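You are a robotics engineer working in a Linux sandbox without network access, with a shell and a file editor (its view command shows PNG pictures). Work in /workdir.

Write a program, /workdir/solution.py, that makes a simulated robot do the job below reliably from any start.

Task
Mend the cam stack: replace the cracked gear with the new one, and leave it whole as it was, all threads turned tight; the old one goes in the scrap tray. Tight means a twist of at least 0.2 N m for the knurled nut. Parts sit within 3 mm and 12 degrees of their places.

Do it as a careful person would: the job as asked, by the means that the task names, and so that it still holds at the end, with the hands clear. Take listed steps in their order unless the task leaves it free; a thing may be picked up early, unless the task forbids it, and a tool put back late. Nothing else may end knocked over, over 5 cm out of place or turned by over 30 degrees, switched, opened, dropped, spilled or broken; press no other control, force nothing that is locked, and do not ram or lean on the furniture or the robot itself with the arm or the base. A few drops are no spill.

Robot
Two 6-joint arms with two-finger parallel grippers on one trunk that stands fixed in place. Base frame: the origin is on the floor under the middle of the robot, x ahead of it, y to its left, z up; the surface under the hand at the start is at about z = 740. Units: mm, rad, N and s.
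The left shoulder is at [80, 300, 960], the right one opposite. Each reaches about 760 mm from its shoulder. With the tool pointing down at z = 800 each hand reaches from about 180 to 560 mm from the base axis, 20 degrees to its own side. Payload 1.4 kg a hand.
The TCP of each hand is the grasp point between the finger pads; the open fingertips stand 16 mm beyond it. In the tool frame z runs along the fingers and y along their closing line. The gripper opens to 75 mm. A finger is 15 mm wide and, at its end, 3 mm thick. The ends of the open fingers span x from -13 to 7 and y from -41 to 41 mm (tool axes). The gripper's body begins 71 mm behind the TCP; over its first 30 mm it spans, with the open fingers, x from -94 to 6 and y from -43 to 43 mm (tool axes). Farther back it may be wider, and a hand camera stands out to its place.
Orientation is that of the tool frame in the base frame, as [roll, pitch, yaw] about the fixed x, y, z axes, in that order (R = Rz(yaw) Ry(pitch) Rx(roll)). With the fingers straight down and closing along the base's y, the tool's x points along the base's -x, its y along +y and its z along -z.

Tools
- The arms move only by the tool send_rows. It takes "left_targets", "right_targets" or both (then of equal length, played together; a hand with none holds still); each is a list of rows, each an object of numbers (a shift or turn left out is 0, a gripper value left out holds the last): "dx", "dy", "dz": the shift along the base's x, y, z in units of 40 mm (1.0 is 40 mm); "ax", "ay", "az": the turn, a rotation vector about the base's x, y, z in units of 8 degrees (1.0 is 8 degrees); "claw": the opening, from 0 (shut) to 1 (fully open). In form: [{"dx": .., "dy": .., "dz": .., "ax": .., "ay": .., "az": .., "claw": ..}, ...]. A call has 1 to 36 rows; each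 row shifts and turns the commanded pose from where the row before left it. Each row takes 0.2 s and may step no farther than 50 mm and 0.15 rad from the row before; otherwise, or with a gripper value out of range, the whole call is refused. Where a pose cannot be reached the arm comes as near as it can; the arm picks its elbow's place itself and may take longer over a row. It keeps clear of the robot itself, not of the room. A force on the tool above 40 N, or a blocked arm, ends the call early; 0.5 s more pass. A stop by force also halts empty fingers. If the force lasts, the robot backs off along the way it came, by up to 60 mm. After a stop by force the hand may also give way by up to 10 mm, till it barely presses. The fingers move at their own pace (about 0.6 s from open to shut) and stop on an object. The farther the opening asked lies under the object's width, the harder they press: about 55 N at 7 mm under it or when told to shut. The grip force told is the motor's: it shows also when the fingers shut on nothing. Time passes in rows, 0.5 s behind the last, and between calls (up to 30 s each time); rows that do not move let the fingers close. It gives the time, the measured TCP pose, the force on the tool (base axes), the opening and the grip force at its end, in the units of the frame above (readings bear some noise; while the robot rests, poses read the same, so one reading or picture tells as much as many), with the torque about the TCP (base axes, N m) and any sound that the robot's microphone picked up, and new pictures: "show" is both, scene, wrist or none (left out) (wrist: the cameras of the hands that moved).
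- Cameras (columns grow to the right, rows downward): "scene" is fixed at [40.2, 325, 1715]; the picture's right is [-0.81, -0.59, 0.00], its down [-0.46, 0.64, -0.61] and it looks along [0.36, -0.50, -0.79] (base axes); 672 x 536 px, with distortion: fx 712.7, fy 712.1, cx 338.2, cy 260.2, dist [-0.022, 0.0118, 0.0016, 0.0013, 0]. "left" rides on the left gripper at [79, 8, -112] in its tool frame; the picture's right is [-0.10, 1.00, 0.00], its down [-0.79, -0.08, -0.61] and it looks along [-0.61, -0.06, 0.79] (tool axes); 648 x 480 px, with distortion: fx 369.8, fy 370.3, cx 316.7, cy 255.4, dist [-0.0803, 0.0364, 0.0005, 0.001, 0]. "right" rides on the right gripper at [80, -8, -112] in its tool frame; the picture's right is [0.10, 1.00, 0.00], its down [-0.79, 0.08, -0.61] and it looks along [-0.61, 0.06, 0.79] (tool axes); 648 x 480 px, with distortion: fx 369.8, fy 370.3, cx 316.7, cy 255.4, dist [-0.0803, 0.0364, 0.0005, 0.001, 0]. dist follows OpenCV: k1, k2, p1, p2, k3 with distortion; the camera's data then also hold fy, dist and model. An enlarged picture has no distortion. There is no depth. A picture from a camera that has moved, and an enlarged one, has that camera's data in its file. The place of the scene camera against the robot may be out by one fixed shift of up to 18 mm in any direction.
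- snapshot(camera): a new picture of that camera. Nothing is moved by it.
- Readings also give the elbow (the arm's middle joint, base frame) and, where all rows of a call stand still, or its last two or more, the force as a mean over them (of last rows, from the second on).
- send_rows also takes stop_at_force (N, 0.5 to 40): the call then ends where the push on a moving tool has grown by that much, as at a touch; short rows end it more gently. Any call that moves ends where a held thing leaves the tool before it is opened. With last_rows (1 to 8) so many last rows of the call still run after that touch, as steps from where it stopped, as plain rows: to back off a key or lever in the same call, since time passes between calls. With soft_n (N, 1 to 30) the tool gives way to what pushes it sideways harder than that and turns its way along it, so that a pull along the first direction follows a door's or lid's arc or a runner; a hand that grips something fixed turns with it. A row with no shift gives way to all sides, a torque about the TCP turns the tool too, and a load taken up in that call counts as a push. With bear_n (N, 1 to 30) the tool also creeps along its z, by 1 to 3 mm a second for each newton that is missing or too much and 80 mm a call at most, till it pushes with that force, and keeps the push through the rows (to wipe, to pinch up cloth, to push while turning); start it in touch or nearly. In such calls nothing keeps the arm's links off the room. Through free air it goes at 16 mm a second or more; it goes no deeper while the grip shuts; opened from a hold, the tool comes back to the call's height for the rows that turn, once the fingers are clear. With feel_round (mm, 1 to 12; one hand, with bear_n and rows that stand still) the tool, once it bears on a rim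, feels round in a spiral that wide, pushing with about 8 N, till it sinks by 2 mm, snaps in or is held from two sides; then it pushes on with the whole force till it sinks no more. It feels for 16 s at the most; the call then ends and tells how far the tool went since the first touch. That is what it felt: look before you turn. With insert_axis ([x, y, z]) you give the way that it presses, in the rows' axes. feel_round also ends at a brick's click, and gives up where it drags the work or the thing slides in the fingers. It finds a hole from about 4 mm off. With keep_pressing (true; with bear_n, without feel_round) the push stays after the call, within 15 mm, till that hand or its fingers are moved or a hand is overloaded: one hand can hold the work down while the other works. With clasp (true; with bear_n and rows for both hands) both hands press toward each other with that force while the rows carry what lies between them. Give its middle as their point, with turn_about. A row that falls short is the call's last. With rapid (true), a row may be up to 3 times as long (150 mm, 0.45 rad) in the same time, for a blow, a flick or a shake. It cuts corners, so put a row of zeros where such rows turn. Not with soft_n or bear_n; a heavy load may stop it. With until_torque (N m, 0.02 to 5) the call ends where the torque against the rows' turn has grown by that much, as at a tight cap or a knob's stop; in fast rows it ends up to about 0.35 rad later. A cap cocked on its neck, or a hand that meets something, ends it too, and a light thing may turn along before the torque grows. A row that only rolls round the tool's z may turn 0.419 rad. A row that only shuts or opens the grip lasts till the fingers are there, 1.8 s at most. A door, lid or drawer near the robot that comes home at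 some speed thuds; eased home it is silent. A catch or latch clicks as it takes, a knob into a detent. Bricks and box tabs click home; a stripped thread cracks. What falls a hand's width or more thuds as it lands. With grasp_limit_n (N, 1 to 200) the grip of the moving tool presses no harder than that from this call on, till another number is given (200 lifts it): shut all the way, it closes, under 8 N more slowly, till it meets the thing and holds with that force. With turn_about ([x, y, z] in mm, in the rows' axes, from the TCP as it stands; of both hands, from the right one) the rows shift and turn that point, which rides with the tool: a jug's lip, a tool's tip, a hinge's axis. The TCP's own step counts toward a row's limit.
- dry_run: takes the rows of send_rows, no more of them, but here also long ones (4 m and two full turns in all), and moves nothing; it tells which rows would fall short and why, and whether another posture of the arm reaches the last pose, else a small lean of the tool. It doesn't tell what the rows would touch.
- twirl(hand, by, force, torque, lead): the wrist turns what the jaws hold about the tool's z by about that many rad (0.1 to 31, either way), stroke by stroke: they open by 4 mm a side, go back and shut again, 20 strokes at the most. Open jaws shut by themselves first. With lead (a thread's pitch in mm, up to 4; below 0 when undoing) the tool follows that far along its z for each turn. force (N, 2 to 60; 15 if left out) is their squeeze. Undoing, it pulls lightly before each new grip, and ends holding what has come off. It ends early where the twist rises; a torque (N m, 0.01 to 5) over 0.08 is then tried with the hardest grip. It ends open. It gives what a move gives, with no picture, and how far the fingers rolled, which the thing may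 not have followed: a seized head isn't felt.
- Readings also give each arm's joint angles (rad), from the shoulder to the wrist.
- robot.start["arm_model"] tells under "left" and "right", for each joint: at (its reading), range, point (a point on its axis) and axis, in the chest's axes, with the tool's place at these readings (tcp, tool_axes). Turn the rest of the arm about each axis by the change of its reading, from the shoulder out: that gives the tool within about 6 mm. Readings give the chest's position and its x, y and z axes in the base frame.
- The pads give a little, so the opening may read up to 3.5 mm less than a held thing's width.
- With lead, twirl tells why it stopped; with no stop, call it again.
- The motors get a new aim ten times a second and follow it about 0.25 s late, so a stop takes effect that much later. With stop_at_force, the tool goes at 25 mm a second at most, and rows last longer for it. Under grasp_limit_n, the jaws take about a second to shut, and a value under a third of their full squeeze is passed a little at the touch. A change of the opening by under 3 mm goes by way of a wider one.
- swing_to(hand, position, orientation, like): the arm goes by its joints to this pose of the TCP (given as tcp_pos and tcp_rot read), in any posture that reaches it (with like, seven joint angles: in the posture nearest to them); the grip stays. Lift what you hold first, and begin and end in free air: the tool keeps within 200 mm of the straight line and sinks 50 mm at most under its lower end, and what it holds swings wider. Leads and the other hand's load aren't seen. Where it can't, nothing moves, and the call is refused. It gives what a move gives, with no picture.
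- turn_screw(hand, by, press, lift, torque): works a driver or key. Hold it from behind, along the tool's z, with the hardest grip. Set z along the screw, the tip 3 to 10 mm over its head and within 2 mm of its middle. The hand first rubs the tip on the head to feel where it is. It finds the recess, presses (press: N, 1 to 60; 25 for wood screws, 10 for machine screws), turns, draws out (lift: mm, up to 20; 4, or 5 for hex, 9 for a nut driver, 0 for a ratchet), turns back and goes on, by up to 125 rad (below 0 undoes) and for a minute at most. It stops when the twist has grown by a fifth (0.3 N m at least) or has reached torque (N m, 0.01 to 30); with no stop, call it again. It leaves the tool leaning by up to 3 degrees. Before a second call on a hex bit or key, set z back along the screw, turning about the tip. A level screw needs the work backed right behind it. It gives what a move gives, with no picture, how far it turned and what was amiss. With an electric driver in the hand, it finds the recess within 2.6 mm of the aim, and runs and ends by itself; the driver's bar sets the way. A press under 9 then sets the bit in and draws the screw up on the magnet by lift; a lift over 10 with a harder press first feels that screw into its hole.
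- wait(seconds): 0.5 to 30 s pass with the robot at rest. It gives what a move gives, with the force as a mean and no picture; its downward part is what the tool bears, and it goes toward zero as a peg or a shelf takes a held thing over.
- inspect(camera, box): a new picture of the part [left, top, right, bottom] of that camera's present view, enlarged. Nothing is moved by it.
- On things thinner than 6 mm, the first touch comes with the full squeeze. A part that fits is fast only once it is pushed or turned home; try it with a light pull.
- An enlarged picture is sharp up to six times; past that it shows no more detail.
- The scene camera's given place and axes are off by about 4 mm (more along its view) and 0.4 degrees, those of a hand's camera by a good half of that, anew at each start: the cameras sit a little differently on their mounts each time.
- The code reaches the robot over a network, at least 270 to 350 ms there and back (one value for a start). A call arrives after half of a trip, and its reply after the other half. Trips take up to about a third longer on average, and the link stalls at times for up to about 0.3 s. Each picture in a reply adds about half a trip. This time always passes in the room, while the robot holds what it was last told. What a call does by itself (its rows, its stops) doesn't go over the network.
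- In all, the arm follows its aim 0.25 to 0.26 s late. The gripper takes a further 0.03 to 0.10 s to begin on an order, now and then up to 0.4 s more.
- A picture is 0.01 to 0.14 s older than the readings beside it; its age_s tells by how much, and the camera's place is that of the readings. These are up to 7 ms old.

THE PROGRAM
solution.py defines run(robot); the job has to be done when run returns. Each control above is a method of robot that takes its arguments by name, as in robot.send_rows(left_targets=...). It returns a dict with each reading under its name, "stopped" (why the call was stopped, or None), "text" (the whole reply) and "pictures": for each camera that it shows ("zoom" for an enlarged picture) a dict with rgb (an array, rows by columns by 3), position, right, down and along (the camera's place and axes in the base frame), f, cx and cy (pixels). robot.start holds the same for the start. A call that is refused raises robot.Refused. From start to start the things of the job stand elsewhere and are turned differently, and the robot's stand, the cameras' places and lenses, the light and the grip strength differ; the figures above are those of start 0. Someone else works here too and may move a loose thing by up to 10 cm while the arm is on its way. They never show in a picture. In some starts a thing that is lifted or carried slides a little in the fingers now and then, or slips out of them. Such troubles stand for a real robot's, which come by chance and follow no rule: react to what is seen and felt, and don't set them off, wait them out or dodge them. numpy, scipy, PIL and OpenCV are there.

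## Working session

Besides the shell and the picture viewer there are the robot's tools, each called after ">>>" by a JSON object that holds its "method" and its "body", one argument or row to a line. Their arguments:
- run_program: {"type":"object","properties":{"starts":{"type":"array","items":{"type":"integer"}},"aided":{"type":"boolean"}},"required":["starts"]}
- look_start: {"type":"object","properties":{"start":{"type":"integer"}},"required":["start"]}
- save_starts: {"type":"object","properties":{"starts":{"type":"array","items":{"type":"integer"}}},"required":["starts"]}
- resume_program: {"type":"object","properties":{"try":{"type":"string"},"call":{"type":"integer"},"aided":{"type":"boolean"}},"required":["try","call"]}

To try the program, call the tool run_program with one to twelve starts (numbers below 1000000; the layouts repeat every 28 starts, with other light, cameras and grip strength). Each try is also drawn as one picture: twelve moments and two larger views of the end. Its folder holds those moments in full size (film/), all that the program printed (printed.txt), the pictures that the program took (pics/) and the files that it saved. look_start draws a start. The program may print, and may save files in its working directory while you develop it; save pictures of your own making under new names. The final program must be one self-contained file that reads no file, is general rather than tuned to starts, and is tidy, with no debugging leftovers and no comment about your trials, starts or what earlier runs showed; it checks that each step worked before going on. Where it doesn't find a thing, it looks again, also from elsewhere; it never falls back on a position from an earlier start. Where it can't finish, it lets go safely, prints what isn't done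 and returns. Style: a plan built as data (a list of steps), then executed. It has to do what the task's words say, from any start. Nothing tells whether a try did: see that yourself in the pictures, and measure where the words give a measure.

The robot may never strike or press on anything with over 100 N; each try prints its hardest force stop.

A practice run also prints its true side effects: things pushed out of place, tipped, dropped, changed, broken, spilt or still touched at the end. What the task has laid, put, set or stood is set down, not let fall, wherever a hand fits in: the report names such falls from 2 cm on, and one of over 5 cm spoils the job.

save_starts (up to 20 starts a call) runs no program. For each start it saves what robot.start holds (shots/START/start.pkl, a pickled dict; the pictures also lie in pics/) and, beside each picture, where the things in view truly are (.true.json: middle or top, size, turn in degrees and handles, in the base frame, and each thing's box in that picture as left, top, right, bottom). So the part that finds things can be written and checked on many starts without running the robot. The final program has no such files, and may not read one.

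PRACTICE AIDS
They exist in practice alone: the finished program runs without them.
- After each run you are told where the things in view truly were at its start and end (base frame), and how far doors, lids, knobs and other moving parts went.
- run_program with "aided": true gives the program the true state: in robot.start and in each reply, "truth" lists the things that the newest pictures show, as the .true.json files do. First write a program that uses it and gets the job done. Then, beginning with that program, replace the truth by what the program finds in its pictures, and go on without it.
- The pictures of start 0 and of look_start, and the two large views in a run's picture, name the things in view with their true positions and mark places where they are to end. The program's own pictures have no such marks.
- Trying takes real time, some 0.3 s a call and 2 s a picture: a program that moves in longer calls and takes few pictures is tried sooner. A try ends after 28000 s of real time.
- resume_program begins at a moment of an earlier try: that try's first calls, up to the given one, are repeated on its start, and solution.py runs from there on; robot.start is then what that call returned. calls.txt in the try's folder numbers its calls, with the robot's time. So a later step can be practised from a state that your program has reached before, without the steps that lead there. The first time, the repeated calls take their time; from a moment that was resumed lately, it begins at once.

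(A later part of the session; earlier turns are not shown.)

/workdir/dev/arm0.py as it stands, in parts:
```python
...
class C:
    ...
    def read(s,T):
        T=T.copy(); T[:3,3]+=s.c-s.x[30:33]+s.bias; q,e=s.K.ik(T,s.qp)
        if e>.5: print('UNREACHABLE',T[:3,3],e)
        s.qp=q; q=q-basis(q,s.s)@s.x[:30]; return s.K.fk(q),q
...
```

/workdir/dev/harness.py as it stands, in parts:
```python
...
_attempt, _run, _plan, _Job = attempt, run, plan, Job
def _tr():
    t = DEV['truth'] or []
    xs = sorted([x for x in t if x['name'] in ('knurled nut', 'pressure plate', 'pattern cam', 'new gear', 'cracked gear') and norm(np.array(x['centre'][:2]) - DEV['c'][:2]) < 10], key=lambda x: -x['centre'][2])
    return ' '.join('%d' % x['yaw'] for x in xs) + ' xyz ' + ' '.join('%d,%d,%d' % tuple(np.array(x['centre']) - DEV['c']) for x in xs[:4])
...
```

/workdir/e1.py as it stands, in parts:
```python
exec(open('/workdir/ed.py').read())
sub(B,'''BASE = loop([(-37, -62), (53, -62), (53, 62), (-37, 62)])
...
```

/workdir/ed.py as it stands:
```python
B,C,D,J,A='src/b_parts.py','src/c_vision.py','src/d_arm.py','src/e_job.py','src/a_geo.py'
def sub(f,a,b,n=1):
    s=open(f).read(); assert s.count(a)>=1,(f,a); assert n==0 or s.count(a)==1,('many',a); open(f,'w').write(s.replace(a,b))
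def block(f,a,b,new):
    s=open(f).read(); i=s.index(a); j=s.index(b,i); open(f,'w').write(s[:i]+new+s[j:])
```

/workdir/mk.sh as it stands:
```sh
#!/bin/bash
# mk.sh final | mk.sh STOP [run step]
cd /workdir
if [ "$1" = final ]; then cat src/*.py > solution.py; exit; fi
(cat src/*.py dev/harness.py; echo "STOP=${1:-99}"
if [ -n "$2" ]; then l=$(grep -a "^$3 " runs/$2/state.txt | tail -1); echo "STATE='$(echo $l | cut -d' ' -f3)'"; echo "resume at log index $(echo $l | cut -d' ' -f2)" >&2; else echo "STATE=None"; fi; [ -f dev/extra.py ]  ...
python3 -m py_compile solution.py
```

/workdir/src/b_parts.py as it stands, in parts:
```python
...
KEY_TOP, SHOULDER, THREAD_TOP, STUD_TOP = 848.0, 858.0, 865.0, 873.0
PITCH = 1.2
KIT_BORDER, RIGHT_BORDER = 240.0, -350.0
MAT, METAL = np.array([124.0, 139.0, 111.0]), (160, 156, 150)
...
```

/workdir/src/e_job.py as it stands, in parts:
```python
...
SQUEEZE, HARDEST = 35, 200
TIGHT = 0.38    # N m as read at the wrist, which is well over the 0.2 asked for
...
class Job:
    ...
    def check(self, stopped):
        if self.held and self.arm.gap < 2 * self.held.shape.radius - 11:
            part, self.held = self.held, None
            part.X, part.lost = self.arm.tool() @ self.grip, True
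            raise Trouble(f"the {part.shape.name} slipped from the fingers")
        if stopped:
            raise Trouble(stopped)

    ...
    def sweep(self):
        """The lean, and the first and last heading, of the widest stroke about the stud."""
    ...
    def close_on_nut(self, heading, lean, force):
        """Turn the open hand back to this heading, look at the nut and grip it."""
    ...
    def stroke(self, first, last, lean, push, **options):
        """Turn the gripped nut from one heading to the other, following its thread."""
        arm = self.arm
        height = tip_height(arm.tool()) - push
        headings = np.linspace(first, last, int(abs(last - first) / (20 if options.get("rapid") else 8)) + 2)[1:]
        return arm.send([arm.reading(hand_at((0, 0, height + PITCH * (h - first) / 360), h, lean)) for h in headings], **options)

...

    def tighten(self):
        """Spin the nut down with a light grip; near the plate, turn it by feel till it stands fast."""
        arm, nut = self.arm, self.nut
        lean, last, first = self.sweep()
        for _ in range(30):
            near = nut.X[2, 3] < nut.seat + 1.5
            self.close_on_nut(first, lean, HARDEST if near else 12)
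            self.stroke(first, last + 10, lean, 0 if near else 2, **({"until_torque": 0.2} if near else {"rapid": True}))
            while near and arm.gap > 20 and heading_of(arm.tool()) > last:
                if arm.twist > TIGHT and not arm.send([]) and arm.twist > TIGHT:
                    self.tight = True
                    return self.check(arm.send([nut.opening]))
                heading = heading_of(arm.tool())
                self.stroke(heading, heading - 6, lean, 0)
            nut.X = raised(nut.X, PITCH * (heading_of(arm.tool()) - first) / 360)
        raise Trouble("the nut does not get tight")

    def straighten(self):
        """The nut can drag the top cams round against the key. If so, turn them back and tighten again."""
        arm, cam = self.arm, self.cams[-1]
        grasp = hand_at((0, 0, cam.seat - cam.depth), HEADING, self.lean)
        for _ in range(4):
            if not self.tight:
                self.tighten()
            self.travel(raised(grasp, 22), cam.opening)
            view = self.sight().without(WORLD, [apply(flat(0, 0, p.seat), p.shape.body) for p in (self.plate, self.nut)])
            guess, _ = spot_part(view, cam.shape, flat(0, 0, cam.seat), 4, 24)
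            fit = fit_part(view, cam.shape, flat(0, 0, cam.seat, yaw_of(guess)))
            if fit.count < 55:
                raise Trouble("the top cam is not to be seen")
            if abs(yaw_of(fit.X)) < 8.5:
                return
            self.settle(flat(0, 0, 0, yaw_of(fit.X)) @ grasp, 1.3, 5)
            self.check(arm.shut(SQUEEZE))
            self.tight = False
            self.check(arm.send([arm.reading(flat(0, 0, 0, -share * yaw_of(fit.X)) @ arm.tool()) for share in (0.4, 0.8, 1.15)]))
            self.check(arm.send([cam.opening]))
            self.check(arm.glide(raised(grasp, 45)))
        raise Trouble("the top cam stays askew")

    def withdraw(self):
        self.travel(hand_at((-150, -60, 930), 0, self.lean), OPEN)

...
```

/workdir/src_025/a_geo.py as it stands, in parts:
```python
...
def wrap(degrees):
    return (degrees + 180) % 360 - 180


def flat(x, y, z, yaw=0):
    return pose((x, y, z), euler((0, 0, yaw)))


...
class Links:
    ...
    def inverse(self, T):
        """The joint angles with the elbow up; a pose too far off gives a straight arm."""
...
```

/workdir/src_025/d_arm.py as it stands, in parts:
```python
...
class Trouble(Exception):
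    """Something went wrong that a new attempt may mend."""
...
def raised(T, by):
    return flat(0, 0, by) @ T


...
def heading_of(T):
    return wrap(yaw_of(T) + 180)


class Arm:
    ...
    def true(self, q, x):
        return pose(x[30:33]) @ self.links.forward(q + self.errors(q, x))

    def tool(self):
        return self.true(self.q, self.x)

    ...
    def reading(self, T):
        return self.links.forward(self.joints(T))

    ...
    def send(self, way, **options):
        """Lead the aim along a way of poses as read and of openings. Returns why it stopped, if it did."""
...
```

```bash
cd /workdir && cp -r src src_029 && python3 - <<'E'
exec(open('/workdir/ed.py').read())
sub(B,'PITCH = 1.2\n','PITCH = 1.25\n')
block(J,'    def tighten(self):','    def straighten(self):','''    def ease_round(self, last):
        """Turn the gripped nut on in small steps, never backward. Returns whether it came to stand fast."""
        arm = self.arm
        while arm.gap > 20 and heading_of(arm.tool()) > last:
            step = 2 if arm.twist > TIGHT / 2 else 6
            aim = arm.true(arm.links.inverse(arm.aim), arm.x)
            self.check(arm.send([arm.reading(flat(0, 0, -PITCH * step / 360, -step) @ aim)]))
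            if arm.twist > TIGHT and not arm.send([{}]) and arm.twist > TIGHT:
                return True
        return False

    def tighten(self):
        """Spin the nut down with a light grip; near the plate, turn it by feel."""
        arm, nut = self.arm, self.nut
        lean, last, first = self.sweep()
        for _ in range(30):
            near = nut.X[2, 3] < nut.seat + 0.5
            self.close_on_nut(first, lean, HARDEST if near else 12)
            if not near:
                self.stroke(first, last + 10, lean, 2, rapid=True)
            elif self.ease_round(last + 10):
                self.tight = True
                return self.check(arm.send([nut.opening]))
            nut.X = raised(nut.X, PITCH * (heading_of(arm.tool()) - first) / 360)
        raise Trouble("the nut does not get tight")

'''.replace('[{}]','[]'))
E
cat > dev/extra.py <<'E'
def _yaws():
    return _tr().split(' xyz')[0].split()[:7]
def ramp(job, sign, limit, moved=5, steps=25, size=1.0, which=0):
    arm = job.arm; y0 = float(_yaws()[which]); out = []
    for k in range(steps):
        T = arm.true(arm.links.inverse(arm.aim), arm.x)
        with contextlib.redirect_stdout(io.StringIO()):
            arm.send([arm.reading(flat(0, 0, 0, sign * size) @ T)])
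        y = float(_yaws()[which]); out.append('%.2f/%d' % (arm.twist, wrap(y - y0)))
        if abs(arm.twist) > limit or abs(wrap(y - y0)) >= moved: break
    print('RAMP', sign, limit, ' '.join(out), '|', *_yaws())
def hold_test(job):
    job.close_on_nut(40, 8, HARDEST); ramp(job, 1, 0.3, 4, 8, 1.5); job.arm.send([41]); job.withdraw()
def _run(robot):
    job = Job(robot)
    v = int(robot.start['right_tcp_pos'][0] * 10 + robot.start['right_tcp_pos'][1] * 10) % 4
    k = (0, 1, 0, 3)[v]; print('VARIANT', v, 'cams', k)
    cams = job.cams[6 - k:]
    steps = [(job.make_room,), (job.survey,), (job.find, job.new), (job.find, job.tray), (job.unscrew,), (job.set_aside, job.nut), (job.set_aside, job.plate),
             *((job.set_aside, c) for c in cams[::-1]), *((job.fit, c) for c in cams), (job.fit, job.plate), (job.fit, job.nut)]
    for s in steps:
        if not _attempt(job, 'x', *s): print('FAILED'); return
    print('BEFORE', _tr())
    _attempt(job, 'x', job.tighten); hold_test(job)
E
./mk.sh 99; grep -n "def ease_round" -A12 src/e_job.py
```

```text
642:    def ease_round(self, last):
643-        """Turn the gripped nut on in small steps, never backward. Returns whether it came to stand fast."""
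644-        arm = self.arm
645-        while arm.gap > 20 and heading_of(arm.tool()) > last:
646-            step = 2 if arm.twist > TIGHT / 2 else 6
647-            aim = arm.true(arm.links.inverse(arm.aim), arm.x)
648-            self.check(arm.send([arm.reading(flat(0, 0, -PITCH * step / 360, -step) @ aim)]))
649-            if arm.twist > TIGHT and not arm.send([]) and arm.twist > TIGHT:
650-                return True
651-        return False
652-
653-    def tighten(self):
654-        """Spin the nut down with a light grip; near the plate, turn it by feel."""
```

>>> {"method": "run_program", "body": {
  "starts": [0,1,2,3,4,5,6,7],
  "aided": true
}}

```text
start 0: the program ran to its end; ended at 545 s after 325 calls; force stops 0; side effects: none; picture: runs/030_start0/film.png
truly, at the start (base frame, mm): new gear middle [368.0, -72.0, 748.0], turned 138.0 degrees; pattern cam middle [464.0, -130.0, 795.0], turned -90.0 degrees; pattern cam middle [464.0, -131.0, 805.0], turned -90.0 degrees; pattern cam middle [464.0, -130.0, 815.0], turned -90.0 degrees; pattern cam middle [464.0, -130.0, 825.0], turned -90.0 degrees; pattern cam middle [464.0, -130.0, 835.0], turned -90.0 degrees; pattern cam middle [464.0, -131.0, 845.0], turned -90.0 degrees; pressure plate middle [464.0, -130.0, 854.0], turned -90.0 degrees; knurled nut middle [464.0, -130.0, 865.0], turned -90.0 degrees; cracked gear middle [464.0, -130.0, 782.0], turned -90.0 degrees; scrap top [488.0, 38.0, 744.0], turned -65.0 degrees; top end bell middle [449.0, 250.0, 764.0], turned -90.0 degrees; thick washer middle [419.0, 143.0, 744.0], turned -90.0 degrees; thick washer middle [474.0, 143.0, 744.0], turned -90.0 degrees; thumb nut middle [549.0, 310.0, 747.0], turned -90.0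 degrees; thumb nut middle [549.0, 250.0, 747.0], turned -90.0 degrees
truly, at the end (base frame, mm): new gear middle [368.0, -72.0, 748.0], turned 138.0 degrees; pattern cam middle [464.0, -130.0, 795.0], turned -89.0 degrees; pattern cam middle [464.0, -132.0, 805.0], turned -89.0 degrees; pattern cam middle [464.0, -130.0, 815.0], turned -89.0 degrees; pattern cam middle [464.0, -130.0, 825.0], turned -82.0 degrees; pattern cam middle [464.0, -130.0, 835.0], turned -81.0 degrees; pattern cam middle [464.0, -131.0, 845.0], turned -90.0 degrees; pressure plate middle [464.0, -130.0, 854.0], turned -78.0 degrees; knurled nut middle [464.0, -130.0, 865.0], turned -94.0 degrees; cracked gear middle [464.0, -130.0, 782.0], turned -89.0 degrees; scrap top [488.0, 38.0, 744.0], turned -65.0 degrees; top end bell middle [449.0, 250.0, 764.0], turned -90.0 degrees; scrap tray middle [488.0, 38.0, 751.0], turned -65.0 degrees; thick washer middle [419.0, 143.0, 744.0], turned -90.0 degrees; thumb nut middle [549.0, 310.0, 747.0], turned -90.0 degrees; studded end bell middle [424.0, 565.0, 800.0], turned -90.0 degrees
VARIANT 1 cams 1
BEFORE -177 -78 -90 -82 -82 -89 -89 -89 -89 xyz 0,0,872 -1,0,854 0,-1,845 0,0,835
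TIGHT -95 -79 -90 -82 -82 -89 -89 -89 -89 xyz 0,0,865 0,0,854 0,-1,845 0,0,835
RAMP 1 0.3 -0.15/0 -0.33/1 | -94 -78 -90 -82 -82 -89 -89
END t 545 wall 801

start 1: the program ran to its end; ended at 672 s after 395 calls; force stops 0; side effects: none; picture: runs/030_start1/film.png
truly, at the start (base frame, mm): new gear middle [535.0, -254.0, 748.0], turned -25.0 degrees; pattern cam middle [464.0, -130.0, 795.0], turned -90.0 degrees; pattern cam middle [464.0, -131.0, 805.0], turned -90.0 degrees; pattern cam middle [464.0, -130.0, 815.0], turned -90.0 degrees; pattern cam middle [464.0, -130.0, 825.0], turned -90.0 degrees; pattern cam middle [464.0, -130.0, 835.0], turned -90.0 degrees; pattern cam middle [464.0, -131.0, 845.0], turned -90.0 degrees; pressure plate middle [464.0, -130.0, 854.0], turned -90.0 degrees; knurled nut middle [464.0, -130.0, 865.0], turned -90.0 degrees; cracked gear middle [464.0, -130.0, 782.0], turned -90.0 degrees; scrap top [427.0, 23.0, 744.0], turned -14.0 degrees; top end bell middle [449.0, 250.0, 764.0], turned -90.0 degrees; thick washer middle [419.0, 143.0, 744.0], turned -90.0 degrees; thick washer middle [474.0, 143.0, 744.0], turned -90.0 degrees; thumb nut middle [549.0, 310.0, 747.0], turned -90.0 degrees; thumb nut middle [549.0, 250.0, 747.0], turned -90.0 degrees
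truly, at the end (base frame, mm): new gear middle [535.0, -254.0, 748.0], turned -25.0 degrees; pattern cam middle [464.0, -130.0, 795.0], turned -89.0 degrees; pattern cam middle [464.0, -132.0, 805.0], turned -89.0 degrees; pattern cam middle [464.0, -130.0, 815.0], turned -89.0 degrees; pattern cam middle [464.0, -130.0, 825.0], turned -83.0 degrees; pattern cam middle [464.0, -130.0, 835.0], turned -83.0 degrees; pattern cam middle [464.0, -131.0, 845.0], turned -90.0 degrees; pressure plate middle [464.0, -130.0, 854.0], turned -83.0 degrees; knurled nut middle [464.0, -130.0, 865.0], turned -99.0 degrees; cracked gear middle [464.0, -130.0, 782.0], turned -89.0 degrees; scrap top [427.0, 23.0, 744.0], turned -14.0 degrees; scrap tray middle [427.0, 23.0, 751.0], turned -14.0 degrees; top end bell middle [449.0, 250.0, 764.0], turned -90.0 degrees; thick washer middle [419.0, 143.0, 744.0], turned -90.0 degrees; thumb nut middle [549.0, 310.0, 747.0], turned -90.0 degrees; studded end bell middle [424.0, 565.0, 800.0], turned -90.0 degrees
VARIANT 1 cams 1
BEFORE 179 -83 -90 -83 -83 -89 -89 -89 -89 xyz 0,0,872 0,0,854 0,-1,845 0,0,835
TIGHT -100 -83 -90 -83 -83 -89 -89 -89 -89 xyz 0,0,865 0,0,854 0,-1,845 0,0,835
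RAMP 1 0.3 -0.11/1 -0.35/1 | -99 -83 -90 -83 -83 -89 -89
END t 672 wall 954

start 2: the program ran to its end; ended at 499 s after 296 calls; force stops 0; side effects: none; picture: runs/030_start2/film.png
truly, at the start (base frame, mm): new gear middle [569.0, -164.0, 748.0], turned 24.0 degrees; pattern cam middle [464.0, -80.0, 795.0], turned -90.0 degrees; pattern cam middle [464.0, -81.0, 805.0], turned -90.0 degrees; pattern cam middle [464.0, -80.0, 815.0], turned -90.0 degrees; pattern cam middle [464.0, -80.0, 825.0], turned -90.0 degrees; pattern cam middle [464.0, -80.0, 835.0], turned -90.0 degrees; pattern cam middle [464.0, -81.0, 845.0], turned -90.0 degrees; pressure plate middle [464.0, -80.0, 854.0], turned -90.0 degrees; knurled nut middle [464.0, -80.0, 865.0], turned -90.0 degrees; cracked gear middle [464.0, -80.0, 782.0], turned -90.0 degrees; scrap top [514.0, 73.0, 744.0], turned -97.0 degrees; top end bell middle [449.0, 300.0, 764.0], turned -90.0 degrees; thick washer middle [419.0, 193.0, 744.0], turned -90.0 degrees; thick washer middle [474.0, 193.0, 744.0], turned -90.0 degrees; thumb nut middle [549.0, 300.0, 747.0], turned -90.0 degrees; brush cartridge middle [549.0, 240.0, 750.0], turned -90.0 degrees
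truly, at the end (base frame, mm): new gear middle [569.0, -164.0, 748.0], turned 24.0 degrees; pattern cam middle [464.0, -80.0, 795.0], turned -89.0 degrees; pattern cam middle [464.0, -82.0, 805.0], turned -89.0 degrees; pattern cam middle [464.0, -80.0, 815.0], turned -89.0 degrees; pattern cam middle [464.0, -80.0, 825.0], turned -81.0 degrees; pattern cam middle [464.0, -80.0, 835.0], turned -81.0 degrees; pattern cam middle [464.0, -81.0, 845.0], turned -81.0 degrees; pressure plate middle [464.0, -80.0, 854.0], turned -82.0 degrees; knurled nut middle [464.0, -80.0, 865.0], turned -98.0 degrees; cracked gear middle [464.0, -80.0, 782.0], turned -89.0 degrees; scrap top [514.0, 73.0, 744.0], turned -97.0 degrees; top end bell middle [449.0, 300.0, 764.0], turned -90.0 degrees; thick washer middle [419.0, 193.0, 744.0], turned -90.0 degrees; scrap tray middle [514.0, 73.0, 751.0], turned -97.0 degrees; thick washer middle [474.0, 193.0, 744.0], turned -90.0 degrees; thumb nut middle [549.0, 360.0, 747.0], turned -90.0 degrees
VARIANT 2 cams 0
BEFORE 176 -82 -82 -82 -82 -89 -89 -89 -89 xyz 0,0,872 0,0,854 0,-1,845 0,0,835
TIGHT -99 -82 -82 -82 -82 -89 -89 -89 -89 xyz 0,0,865 0,0,854 0,-1,845 0,0,835
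RAMP 1 0.3 -0.15/0 -0.27/0 -0.46/0 | -99 -82 -81 -81 -82 -89 -89
END t 499 wall 753

start 3: the program ran to its end; ended at 597 s after 368 calls; force stops 0; side effects: none; picture: runs/030_start3/film.png
truly, at the start (base frame, mm): new gear middle [351.0, -78.0, 748.0], turned 30.0 degrees; pattern cam middle [464.0, -80.0, 795.0], turned -90.0 degrees; pattern cam middle [464.0, -81.0, 805.0], turned -90.0 degrees; pattern cam middle [464.0, -80.0, 815.0], turned -90.0 degrees; pattern cam middle [464.0, -80.0, 825.0], turned -90.0 degrees; pattern cam middle [464.0, -80.0, 835.0], turned -90.0 degrees; pattern cam middle [464.0, -81.0, 845.0], turned -90.0 degrees; pressure plate middle [464.0, -80.0, 854.0], turned -90.0 degrees; knurled nut middle [464.0, -80.0, 865.0], turned -90.0 degrees; cracked gear middle [464.0, -80.0, 782.0], turned -90.0 degrees; scrap top [520.0, 93.0, 744.0], turned 103.0 degrees; top end bell middle [449.0, 300.0, 764.0], turned -90.0 degrees; thick washer middle [419.0, 193.0, 744.0], turned -90.0 degrees; thick washer middle [474.0, 193.0, 744.0], turned -90.0 degrees; thumb nut middle [549.0, 300.0, 747.0], turned -90.0 degrees; brush cartridge middle [549.0, 240.0, 750.0], turned -90.0 degrees
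truly, at the end (base frame, mm): new gear middle [351.0, -78.0, 748.0], turned 30.0 degrees; pattern cam middle [464.0, -80.0, 795.0], turned -89.0 degrees; pattern cam middle [464.0, -81.0, 805.0], turned -89.0 degrees; pattern cam middle [464.0, -80.0, 815.0], turned -89.0 degrees; pattern cam middle [464.0, -80.0, 825.0], turned -82.0 degrees; pattern cam middle [464.0, -80.0, 835.0], turned -82.0 degrees; pattern cam middle [464.0, -81.0, 845.0], turned -90.0 degrees; pressure plate middle [464.0, -80.0, 854.0], turned -72.0 degrees; knurled nut middle [464.0, -80.0, 865.0], turned -105.0 degrees; cracked gear middle [464.0, -80.0, 782.0], turned -89.0 degrees; scrap top [520.0, 93.0, 744.0], turned 103.0 degrees; top end bell middle [449.0, 300.0, 764.0], turned -90.0 degrees; thick washer middle [419.0, 193.0, 744.0], turned -90.0 degrees; thick washer middle [474.0, 193.0, 744.0], turned -90.0 degrees; scrap tray middle [520.0, 93.0, 751.0], turned 103.0 degrees; thumb nut middle [549.0, 360.0, 747.0], turned -90.0 degrees
VARIANT 1 cams 1
BEFORE 173 -72 -90 -82 -82 -89 -89 -89 -89 xyz 0,0,872 0,0,854 0,-1,845 0,0,835
TIGHT -107 -72 -90 -82 -82 -89 -89 -89 -89 xyz 0,0,865 0,0,854 1,-1,845 0,0,835
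RAMP 1 0.3 -0.11/0 -0.22/1 -0.34/2 | -105 -72 -90 -82 -82 -89 -89
END t 597 wall 823

start 4: the program ran to its end; ended at 544 s after 314 calls; force stops 0; side effects: none; picture: runs/030_start4/film.png
truly, at the start (base frame, mm): new gear middle [402.0, 39.0, 748.0], turned 121.0 degrees; pattern cam middle [464.0, -80.0, 795.0], turned -90.0 degrees; pattern cam middle [464.0, -81.0, 805.0], turned -90.0 degrees; pattern cam middle [464.0, -80.0, 815.0], turned -90.0 degrees; pattern cam middle [464.0, -80.0, 825.0], turned -90.0 degrees; pattern cam middle [464.0, -80.0, 835.0], turned -90.0 degrees; pattern cam middle [464.0, -81.0, 845.0], turned -90.0 degrees; pressure plate middle [464.0, -80.0, 854.0], turned -90.0 degrees; knurled nut middle [464.0, -80.0, 865.0], turned -90.0 degrees; cracked gear middle [464.0, -80.0, 782.0], turned -90.0 degrees; scrap top [577.0, 101.0, 744.0], turned -83.0 degrees; thick washer middle [419.0, 193.0, 744.0], turned -90.0 degrees; thick washer middle [474.0, 193.0, 744.0], turned -90.0 degrees; top end bell middle [449.0, 300.0, 764.0], turned -90.0 degrees; brush cartridge middle [549.0, 185.0, 750.0], turned -90.0 degrees; brush cartridge middle [549.0, 240.0, 750.0], turned -90.0 degrees
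truly, at the end (base frame, mm): new gear middle [402.0, 39.0, 748.0], turned 121.0 degrees; pattern cam middle [464.0, -80.0, 795.0], turned -87.0 degrees; pattern cam middle [464.0, -81.0, 805.0], turned -87.0 degrees; pattern cam middle [464.0, -80.0, 815.0], turned -87.0 degrees; pattern cam middle [464.0, -80.0, 825.0], turned -81.0 degrees; pattern cam middle [464.0, -80.0, 835.0], turned -81.0 degrees; pattern cam middle [464.0, -81.0, 845.0], turned -81.0 degrees; pressure plate middle [464.0, -80.0, 854.0], turned -79.0 degrees; knurled nut middle [464.0, -80.0, 865.0], turned -107.0 degrees; cracked gear middle [464.0, -80.0, 782.0], turned -87.0 degrees; scrap top [577.0, 101.0, 744.0], turned -83.0 degrees; top end bell middle [449.0, 300.0, 764.0], turned -90.0 degrees; thick washer middle [419.0, 193.0, 744.0], turned -90.0 degrees; thick washer middle [474.0, 193.0, 744.0], turned -90.0 degrees; thumb nut middle [549.0, 360.0, 747.0], turned -90.0 degrees; thumb nut middle [549.0, 300.0, 747.0], turned -90.0 degrees
VARIANT 2 cams 0
BEFORE 173 -80 -81 -81 -81 -87 -87 -87 -87 xyz 0,0,872 -1,0,854 0,-1,845 0,0,835
TIGHT -108 -80 -81 -81 -81 -87 -87 -87 -87 xyz 0,0,865 0,0,854 0,-1,845 0,0,835
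RAMP 1 0.3 -0.11/0 -0.30/1 -0.38/1 | -107 -79 -81 -81 -81 -87 -87
END t 544 wall 860

start 5: the program ran to its end; ended at 733 s after 431 calls; force stops 0; side effects: none; picture: runs/030_start5/film.png
truly, at the start (base frame, mm): new gear middle [316.0, 49.0, 748.0], turned 124.0 degrees; pattern cam middle [464.0, -80.0, 795.0], turned -90.0 degrees; pattern cam middle [464.0, -81.0, 805.0], turned -90.0 degrees; pattern cam middle [464.0, -80.0, 815.0], turned -90.0 degrees; pattern cam middle [464.0, -80.0, 825.0], turned -90.0 degrees; pattern cam middle [464.0, -80.0, 835.0], turned -90.0 degrees; pattern cam middle [464.0, -81.0, 845.0], turned -90.0 degrees; pressure plate middle [464.0, -80.0, 854.0], turned -90.0 degrees; knurled nut middle [464.0, -80.0, 865.0], turned -90.0 degrees; cracked gear middle [464.0, -80.0, 782.0], turned -90.0 degrees; scrap top [532.0, 90.0, 744.0], turned -116.0 degrees; top end bell middle [449.0, 300.0, 764.0], turned -90.0 degrees; thick washer middle [419.0, 193.0, 744.0], turned -90.0 degrees; thick washer middle [474.0, 193.0, 744.0], turned -90.0 degrees; thumb nut middle [549.0, 300.0, 747.0], turned -90.0 degrees; brush cartridge middle [549.0, 240.0, 750.0], turned -90.0 degrees
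truly, at the end (base frame, mm): new gear middle [316.0, 49.0, 748.0], turned 124.0 degrees; pattern cam middle [464.0, -80.0, 795.0], turned -89.0 degrees; pattern cam middle [464.0, -82.0, 805.0], turned -89.0 degrees; pattern cam middle [464.0, -80.0, 815.0], turned -89.0 degrees; pattern cam middle [464.0, -80.0, 825.0], turned -90.0 degrees; pattern cam middle [464.0, -80.0, 835.0], turned -90.0 degrees; pattern cam middle [464.0, -81.0, 845.0], turned -90.0 degrees; pressure plate middle [464.0, -80.0, 854.0], turned -88.0 degrees; knurled nut middle [464.0, -80.0, 865.0], turned 12.0 degrees; cracked gear middle [464.0, -80.0, 782.0], turned -89.0 degrees; scrap top [532.0, 90.0, 744.0], turned -116.0 degrees; top end bell middle [449.0, 300.0, 764.0], turned -90.0 degrees; thick washer middle [419.0, 193.0, 744.0], turned -90.0 degrees; thick washer middle [474.0, 193.0, 744.0], turned -90.0 degrees; thumb nut middle [549.0, 360.0, 747.0], turned -90.0 degrees; scrap tray middle [532.0, 90.0, 751.0], turned -116.0 degrees
VARIANT 3 cams 3
BEFORE -67 -88 -90 -90 -90 -89 -89 -89 -89 xyz 0,0,872 -1,0,854 0,-1,845 0,0,835
TIGHT 11 -89 -90 -90 -90 -89 -89 -89 -89 xyz 0,0,865 0,0,854 0,-1,845 0,0,835
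RAMP 1 0.3 -0.13/0 -0.29/0 -0.33/1 | 12 -88 -90 -90 -90 -89 -89
END t 733 wall 1017

start 6: the program ran to its end; ended at 499 s after 286 calls; force stops 0; side effects: none; picture: runs/030_start6/film.png
truly, at the start (base frame, mm): new gear middle [366.0, 8.0, 748.0], turned -87.0 degrees; pattern cam middle [464.0, -80.0, 795.0], turned -90.0 degrees; pattern cam middle [464.0, -81.0, 805.0], turned -90.0 degrees; pattern cam middle [464.0, -80.0, 815.0], turned -90.0 degrees; pattern cam middle [464.0, -80.0, 825.0], turned -90.0 degrees; pattern cam middle [464.0, -80.0, 835.0], turned -90.0 degrees; pattern cam middle [464.0, -81.0, 845.0], turned -90.0 degrees; pressure plate middle [464.0, -80.0, 854.0], turned -90.0 degrees; knurled nut middle [464.0, -80.0, 865.0], turned -90.0 degrees; cracked gear middle [464.0, -80.0, 782.0], turned -90.0 degrees; scrap top [590.0, 4.0, 744.0], turned -63.0 degrees; top end bell middle [449.0, 300.0, 764.0], turned -90.0 degrees; thick washer middle [419.0, 193.0, 744.0], turned -90.0 degrees; thick washer middle [474.0, 193.0, 744.0], turned -90.0 degrees; thumb nut middle [549.0, 300.0, 747.0], turned -90.0 degrees; brush cartridge middle [549.0, 240.0, 750.0], turned -90.0 degrees
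truly, at the end (base frame, mm): new gear middle [366.0, 8.0, 748.0], turned -87.0 degrees; pattern cam middle [464.0, -80.0, 795.0], turned -89.0 degrees; pattern cam middle [464.0, -82.0, 805.0], turned -89.0 degrees; pattern cam middle [464.0, -80.0, 815.0], turned -89.0 degrees; pattern cam middle [464.0, -80.0, 825.0], turned -89.0 degrees; pattern cam middle [464.0, -80.0, 835.0], turned -89.0 degrees; pattern cam middle [464.0, -81.0, 845.0], turned -89.0 degrees; pressure plate middle [464.0, -80.0, 854.0], turned -83.0 degrees; knurled nut middle [464.0, -80.0, 865.0], turned -114.0 degrees; cracked gear middle [464.0, -80.0, 782.0], turned -89.0 degrees; scrap top [590.0, 4.0, 744.0], turned -63.0 degrees; top end bell middle [449.0, 300.0, 764.0], turned -90.0 degrees; thick washer middle [419.0, 193.0, 744.0], turned -90.0 degrees; thick washer middle [474.0, 193.0, 744.0], turned -90.0 degrees; scrap tray middle [590.0, 4.0, 751.0], turned -63.0 degrees; thumb nut middle [549.0, 360.0, 747.0], turned -90.0 degrees
VARIANT 0 cams 0
BEFORE -144 -83 -89 -89 -89 -89 -89 -89 -89 xyz 0,0,872 0,0,854 0,-1,845 0,0,835
TIGHT -115 -83 -89 -89 -89 -89 -89 -89 -89 xyz 0,0,865 0,0,854 0,-1,845 0,0,835
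RAMP 1 0.3 -0.14/0 -0.28/0 -0.36/1 | -114 -83 -89 -89 -89 -89 -89
END t 498 wall 721

start 7: the program ran to its end; ended at 621 s after 368 calls; force stops 0; side effects: none; picture: runs/030_start7/film.png
truly, at the start (base frame, mm): new gear middle [343.0, -22.0, 748.0], turned -28.0 degrees; pattern cam middle [464.0, -80.0, 795.0], turned -90.0 degrees; pattern cam middle [464.0, -81.0, 805.0], turned -90.0 degrees; pattern cam middle [464.0, -80.0, 815.0], turned -90.0 degrees; pattern cam middle [464.0, -80.0, 825.0], turned -90.0 degrees; pattern cam middle [464.0, -80.0, 835.0], turned -90.0 degrees; pattern cam middle [464.0, -81.0, 845.0], turned -90.0 degrees; pressure plate middle [464.0, -80.0, 854.0], turned -90.0 degrees; knurled nut middle [464.0, -80.0, 865.0], turned -90.0 degrees; cracked gear middle [464.0, -80.0, 782.0], turned -90.0 degrees; scrap top [611.0, 47.0, 744.0], turned -60.0 degrees; top end bell middle [449.0, 300.0, 764.0], turned -90.0 degrees; thick washer middle [419.0, 193.0, 744.0], turned -90.0 degrees; thick washer middle [474.0, 193.0, 744.0], turned -90.0 degrees; thumb nut middle [549.0, 300.0, 747.0], turned -90.0 degrees; brush cartridge middle [549.0, 240.0, 750.0], turned -90.0 degrees
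truly, at the end (base frame, mm): new gear middle [343.0, -22.0, 748.0], turned -28.0 degrees; pattern cam middle [464.0, -80.0, 795.0], turned -89.0 degrees; pattern cam middle [464.0, -82.0, 805.0], turned -89.0 degrees; pattern cam middle [464.0, -80.0, 815.0], turned -89.0 degrees; pattern cam middle [464.0, -80.0, 825.0], turned -81.0 degrees; pattern cam middle [464.0, -80.0, 835.0], turned -81.0 degrees; pattern cam middle [465.0, -81.0, 845.0], turned -89.0 degrees; pressure plate middle [464.0, -80.0, 854.0], turned -13.0 degrees; knurled nut middle [464.0, -80.0, 865.0], turned -103.0 degrees; cracked gear middle [464.0, -80.0, 782.0], turned -89.0 degrees; scrap top [611.0, 47.0, 744.0], turned -60.0 degrees; top end bell middle [449.0, 300.0, 764.0], turned -90.0 degrees; thick washer middle [419.0, 193.0, 744.0], turned -90.0 degrees; thick washer middle [474.0, 193.0, 744.0], turned -90.0 degrees; thumb nut middle [549.0, 360.0, 747.0], turned -90.0 degrees; thumb nut middle [549.0, 300.0, 747.0], turned -90.0 degrees
VARIANT 1 cams 1
x: the fingers came to the wrong height on the orange cam
BEFORE 176 -13 -90 -81 -81 -89 -89 -89 -89 xyz 0,0,872 0,0,854 1,-1,845 0,0,835
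TIGHT -104 -13 -90 -81 -81 -89 -89 -89 -89 xyz 0,0,865 0,0,854 1,-1,845 0,0,835
RAMP 1 0.3 -0.11/0 -0.25/0 -0.42/0 | -104 -13 -89 -81 -81 -89 -89
END t 621 wall 898
```

```bash
cd /workdir && grep -an "pressure plate\|wrong height\|claw 0\|orange cam" runs/030_start7/out.txt | cut -c1-210 | head -70
```

```text
66:  31 t54 send n3 claw 0 {'grasp_limit_n': 35} -> tip [ -0.6  -0.7 865.4] h -85.1 lean 7.9 lead [ 1.  -0.7 -0.1] gap 24.6 F [ 0.  0. -0.] Mz -0.02 
75:  36 t68 send n3 claw 0 {'grasp_limit_n': 35} -> tip [ -0.5  -0.2 862.7] h -85.3 lean 8.1 lead [ 0.5 -0.6  1.1] gap 24.8 F [-0.  0.  0.] Mz -0.01 
84:  41 t83 send n3 claw 0 {'grasp_limit_n': 35} -> tip [ -0.5  -1.4 863.5] h -85.0 lean 8.2 lead [ 1.2 -0.3  0.9] gap 24.4 F [-2. -1.  0.] Mz 0.00 
93:  46 t97 send n3 claw 0 {'grasp_limit_n': 35} -> tip [ -0.4  -0.6 864.7] h -85.1 lean 8.2 lead [ 2.4 -0.   0.5] gap 24.6 F [-3. -1. -0.] Mz -0.03 
102:  51 t112 send n3 claw 0 {'grasp_limit_n': 15} -> tip [ -1.4   0.1 865.1] h -84.8 lean 8.0 lead [ 1.9 -0.1  0.4] gap 24.9 F [-2. -1. -0.] Mz 0.01 
113:  58 t126 send n3 claw 0 {'grasp_limit_n': 15} -> tip [ -0.2  -1.6 865.4] h -85.3 lean 8.2 lead [1.8 0.9 0.8] gap 25.1 F [2. 1. 2.] Mz 0.01 
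122:  63 t138 send n3 claw 0 {'grasp_limit_n': 15} -> tip [ -1.2   0.1 866.3] h -85.1 lean 8.1 lead [ 1.2 -0.5  0.3] gap 25.1 F [-1.  1. -0.] Mz 0.02 
133:  70 t152 send n3 claw 0 {'grasp_limit_n': 15} -> tip [ -0.5  -1.  867.9] h -85.2 lean 7.9 lead [ 2.   0.2 -0.3] gap 24.7 F [2. 1. 1.] Mz 0.05 
142:  75 t163 send n3 claw 0 {'grasp_limit_n': 15} -> tip [ -1.4   0.  867.1] h -85.0 lean 8.2 lead [ 1.9 -0.1  1.3] gap 24.9 F [-1.  0. -0.] Mz 0.03 
153:  82 t178 send n3 claw 0 {'grasp_limit_n': 15} -> tip [ -1.2   0.2 869.4] h -85.1 lean 8.2 lead [ 2.4 -0.3 -0.4] gap 25.1 F [0. 0. 1.] Mz -0.03 
180:     pressure plate thr spot 0.78 n 187 share 0.77 [  0.2   0.4 858. ] [ 0.1 -0.  -3.6] d [0.2 0.4 0. ] TRUE off [0.2 0.4 0. ] yaw -14 tilt 0
185:  104 t216 send n3 claw 0 {'grasp_limit_n': 35} -> tip [ -1.5   0.3 852.7] h -35.0 lean 10.0 lead [ 2.1 -0.3  0.5] gap 32.6 F [ 0.  1. -0.] Mz 0.04 
189:     pressure plate thr spot 0.52 n 126 share 0.69 [ -0.2   0.1 857.9] [ 0.  -0.   0.3] d [-0.2  0.1 -0.1] TRUE off [-0.2  0.1 -0.1] yaw -10 tilt 0
194:     pressure plate held spot 0.57 n 156 share 0.69 [ -96.  -123.2  791.6] [-0.9 -0.2 -1.1] d [0. 0. 0.] TRUE off [ 0.   0.8 -0.4] yaw -11 tilt 0
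205:     pressure plate rest spot 0.86 n 201 share 0.70 [-118.2 -110.8  748. ] [-0.  -0.1 -0.5] d [ 0.2 -1.8 -0. ] TRUE off [-0.2  0.2 -0. ] yaw -10 tilt 0
212:     orange cam thr spot 0.75 n 320 share 0.91 [ -0.1   0.4 849.8] [0.1 0.1 8.7] d [-0.1  0.4 -0.2] TRUE off [-0.1  1.4 -0.2] yaw -0 tilt 0
215:  122 t243 send n3 claw 0 {'grasp_limit_n': 35} -> tip [ -1.1   1.3 841.3] h -35.3 lean 10.1 lead [ 2.6 -2.7  2. ] gap 46.3 F [ 1.  1. -0.] Mz 0.00 
219:     orange cam thr spot 0.61 n 264 share 0.89 [ -0.3   0.3 849.8] [0.1 0.1 7.4] d [-0.3  0.3 -0.2] TRUE off [-0.3  1.3 -0.2] yaw 0 tilt 0
220:x: the fingers came to the wrong height on the orange cam
228:     orange cam thr spot 0.75 n 323 share 0.92 [ -0.3   0.2 849.8] [0.1 0.1 7.3] d [-0.3  0.2 -0.2] TRUE off [-0.3  1.2 -0.2] yaw 0 tilt 0
231:  131 t255 send n3 claw 0 {'grasp_limit_n': 35} -> tip [ -0.7   1.2 844. ] h -34.9 lean 10.1 lead [ 2.5 -0.7  0.2] gap 46.0 F [-1.  0.  0.] Mz -0.03 
235:     orange cam thr spot 0.62 n 262 share 0.88 [ -0.3   0.3 849.8] [0.1 0.2 7.6] d [-0.3  0.3 -0.2] TRUE off [-0.3  1.4 -0.2] yaw -0 tilt 0
240:     orange cam held spot 0.70 n 318 share 0.87 [ -29.2 -176.   793.8] [-0.3  0.  -2.6] d [ 0.  -0.1  0.1] TRUE off [-2.2 -0.  -1.2] yaw -1 tilt 0
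251:     orange cam rest spot 0.83 n 328 share 0.81 [ -49.4 -159.8  750. ] [-0.1 -0.1 -2.1] d [0.7 0.8 0. ] TRUE off [-0.4  1.2  0. ] yaw -0 tilt 0
257:     orange cam rest spot 0.82 n 319 share 0.81 [ -49.3 -159.5  750. ] [-0.1 -0.1 -2. ] d [0.  0.2 0. ] TRUE off [-0.3  1.4  0. ] yaw -0 tilt 0
259:  147 t280 send n3 claw 0 {'grasp_limit_n': 35} -> tip [ -51.7 -158.6  744.5] h -35.1 lean 9.9 lead [ 3.1 -0.5 -0.3] gap 44.7 F [1. 0. 0.] Mz 0.00 
263:     orange cam rest spot 0.65 n 257 share 0.79 [ -50.3 -160.3  750. ] [-0.6  0.3 -1.8] d [-0.9 -0.7 -0. ] TRUE off [-0.3  1.7 -0. ] yaw 0 tilt 2
267:     orange cam held spot 0.59 n 285 share 0.84 [  0.5   1.4 892.3] [-0.7  0.8 -0.3] d [ 0.1  0.  -0.2] TRUE off [ 0.4  0.3 -0.7] yaw -0 tilt 1
276:     orange cam held spot 0.60 n 273 share 0.81 [  0.8  -1.2 886.6] [-0.4  0.1 -0.1] d [ 0.1 -0.  -0.1] TRUE off [-1.3  2.8 -0.4] yaw -0 tilt 1
285:     orange cam held spot 0.61 n 284 share 0.83 [ -0.    0.6 887.2] [-0.1 -0.   0.1] d [ 0.  -0.1 -0.1] TRUE off [-0.   0.6  0.2] yaw 0 tilt 0
294:     orange cam held spot 0.61 n 288 share 0.85 [ -0.5  -0.  887.6] [0.  0.1 0.1] d [ 0. -0. -0.] TRUE off [-0.5  1.  -0.4] yaw 0 tilt 0
308:     orange cam climb spot 0.74 n 304 share 0.90 [  0.2   0.2 850.2] [0.2 0.3 0.1] d [0.2 0.2 0.2] TRUE off [-0.9  1.3  0.2] yaw 0 tilt 0
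314:     pressure plate rest spot 0.15  NONE at [-118.2 -110.8  748. ] [-0.  -0.1 -0.5]
317:     wide pressure plate [ -3.8 -12.2 748. ] [  0.   0. 144.] 0.36
322:     wide pressure plate [-157.5  -29.2  748. ] [  0.   0. -60.] 0.82
329:     pressure plate rest spot 0.84 n 292 share 0.90 [-157.3  -27.7  748. ] [  0.   -0.  -60.7] d [ 0.2  1.6 -0. ] TRUE off [-0.3  0.3 -0. ] yaw -73 tilt 0
336:     pressure plate rest spot 0.87 n 233 share 0.78 [-156.2  -26.6  747.9] [ -0.   -0.2 -63.1] d [ 1.1  1.1 -0. ] TRUE off [ 0.8  1.4 -0.1] yaw -75 tilt 0
340:  194 t348 send n3 claw 0 {'grasp_limit_n': 35} -> tip [-158.5  -28.   744. ] h -75.0 lean 10.3 lead [ 4.3  1.2 -0.4] gap 32.6 F [-0.  0.  0.] Mz 0.00 
344:     pressure plate rest spot 0.87 n 187 share 0.81 [-159.5  -26.8  747.9] [ -0.   -0.3 -63.1] d [-3.3 -0.2 -0. ] TRUE off [-1.5  1.2 -0.1] yaw -75 tilt 0
348:     pressure plate held spot 0.65 n 183 share 0.76 [  0.3  -0.4 891.6] [-0.8 -0.  -1. ] d [0.2 0.1 0.1] TRUE off [ 0.3  0.5 -0.4] yaw -76 tilt 0
351:     orange cam thr spot 0.74 n 236 share 0.84 [  0.3   0.  850.1] [0.  0.  0.2] d [0.3 0.  0.1] TRUE off [-0.7  1.   0.1] yaw 0 tilt 0
357:     pressure plate held spot 0.64 n 187 share 0.77 [ -0.2  -0.6 884.7] [-0.5  0.6 -1.1] d [ 0.1  0.1 -0. ] TRUE off [ 0.7  0.4 -0.3] yaw -77 tilt 1
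360:     orange cam thr spot 0.69 n 232 share 0.84 [  0.3   0.1 850.1] [0.  0.1 0.3] d [0.3 0.1 0.1] TRUE off [-0.7  1.1  0.1] yaw 0 tilt 0
370:     pressure plate climb spot 0.77 n 162 share 0.68 [ -0.    0.1 857.8] [-0.1  0.6  2.4] d [-0.   0.1 -0.2] TRUE off [-0.1  0.1 -0.2] yaw -75 tilt 0
379:  216 t380 send n3 claw 0 {'grasp_limit_n': 35} -> tip [ -64.4 -109.3  745.8] h -35.0 lean 10.0 lead [ 3.3 -0.7 -0.9] gap 24.8 F [ 0. -1. -1.] Mz 0.02 
390:     pressure plate thr spot 0.87 n 133 share 0.73 [  0.2   0.1 858.1] [ 0.1  0.1 -1.3] d [0.2 0.1 0.1] TRUE off [0.2 0.1 0.1] yaw -78 tilt 0
399:     pressure plate thr spot 0.87 n 107 share 0.64 [  0.    0.2 858. ] [ 0.  -0.  -2.4] d [ 0.   0.2 -0. ] TRUE off [ 0.   0.2 -0. ] yaw -79 tilt 0
408:     pressure plate thr spot 0.88 n 109 share 0.62 [  0.    0.3 858. ] [ 0.   0.  -0.1] d [ 0.   0.3 -0. ] TRUE off [ 0.   0.3 -0. ] yaw -77 tilt 0
427:  242 t418 send n3 claw 0 {'grasp_limit_n': 12} -> tip [ -0.7   0.3 870.8] h 140.0 lean 8.0 lead [ 3.3 -0.   0.5] gap 24.9 F [-2. -0. -0.] Mz -0.02 
436:  247 t430 send n3 claw 0 {'grasp_limit_n': 12} -> tip [ -1.1   1.  868.8] h 139.8 lean 8.2 lead [ 0.8 -0.9 -0.5] gap 24.9 F [ 0. -1. -0.] Mz -0.03 
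446:  253 t442 send n3 claw 0 {'grasp_limit_n': 12} -> tip [ -1.4   0.7 865.9] h 140.3 lean 8.1 lead [ 3.3 -0.9  1.9] gap 24.9 F [-2. -1.  0.] Mz 0.02 
455:  258 t453 send n3 claw 0 {'grasp_limit_n': 12} -> tip [ -1.4   1.2 867.2] h 140.0 lean 8.1 lead [ 1.7 -0.7  0.5] gap 25.2 F [ 0.  0. -1.] Mz 0.00 
465:  264 t466 send n3 claw 0 {'grasp_limit_n': 12} -> tip [ -1.    0.8 868. ] h 140.2 lean 7.9 lead [ 1.7 -0.4 -0.6] gap 24.8 F [ 0.  1. -0.] Mz 0.05 
474:  269 t477 send n3 claw 0 {'grasp_limit_n': 12} -> tip [ -1.3   0.  864.1] h 139.8 lean 8.2 lead [2.6 0.5 1.3] gap 24.7 F [ 0. -0. -1.] Mz 0.01 
483:  274 t489 send n3 claw 0 {'grasp_limit_n': 12} -> tip [ -0.8   0.5 865.6] h 140.1 lean 8.0 lead [ 1.6 -0.7 -2.5] gap 24.8 F [1. 0. 1.] Mz -0.02 
492:  279 t500 send n3 claw 0 {'grasp_limit_n': 12} -> tip [ -1.4   0.3 863.8] h 140.0 lean 8.3 lead [ 2.  -0.4  0.4] gap 25.1 F [1. 0. 0.] Mz 0.03 
501:  284 t511 send n3 claw 0 {'grasp_limit_n': 200} -> tip [ -0.6   0.6 865.3] h 139.9 lean 8.1 lead [ 1.4 -0.4 -0.9] gap 24.4 F [3. 0. 1.] Mz 0.06 
545:  325 t564 send n3 claw 0 {'grasp_limit_n': 200} -> tip [ -0.7   0.7 864.7] h 140.1 lean 8.1 lead [ 1.6 -0.9 -1.2] gap 24.2 F [ 2.  1. -0.] Mz 0.00 
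585:  361 t611 send n3 claw 0 {'grasp_limit_n': 200} -> tip [ -1.7  -1.1 864.5] h 40.1 lean 7.7 lead [ 2.8  0.7 -0.6] gap 24.4 F [2. 2. 1.] Mz 0.02 
```

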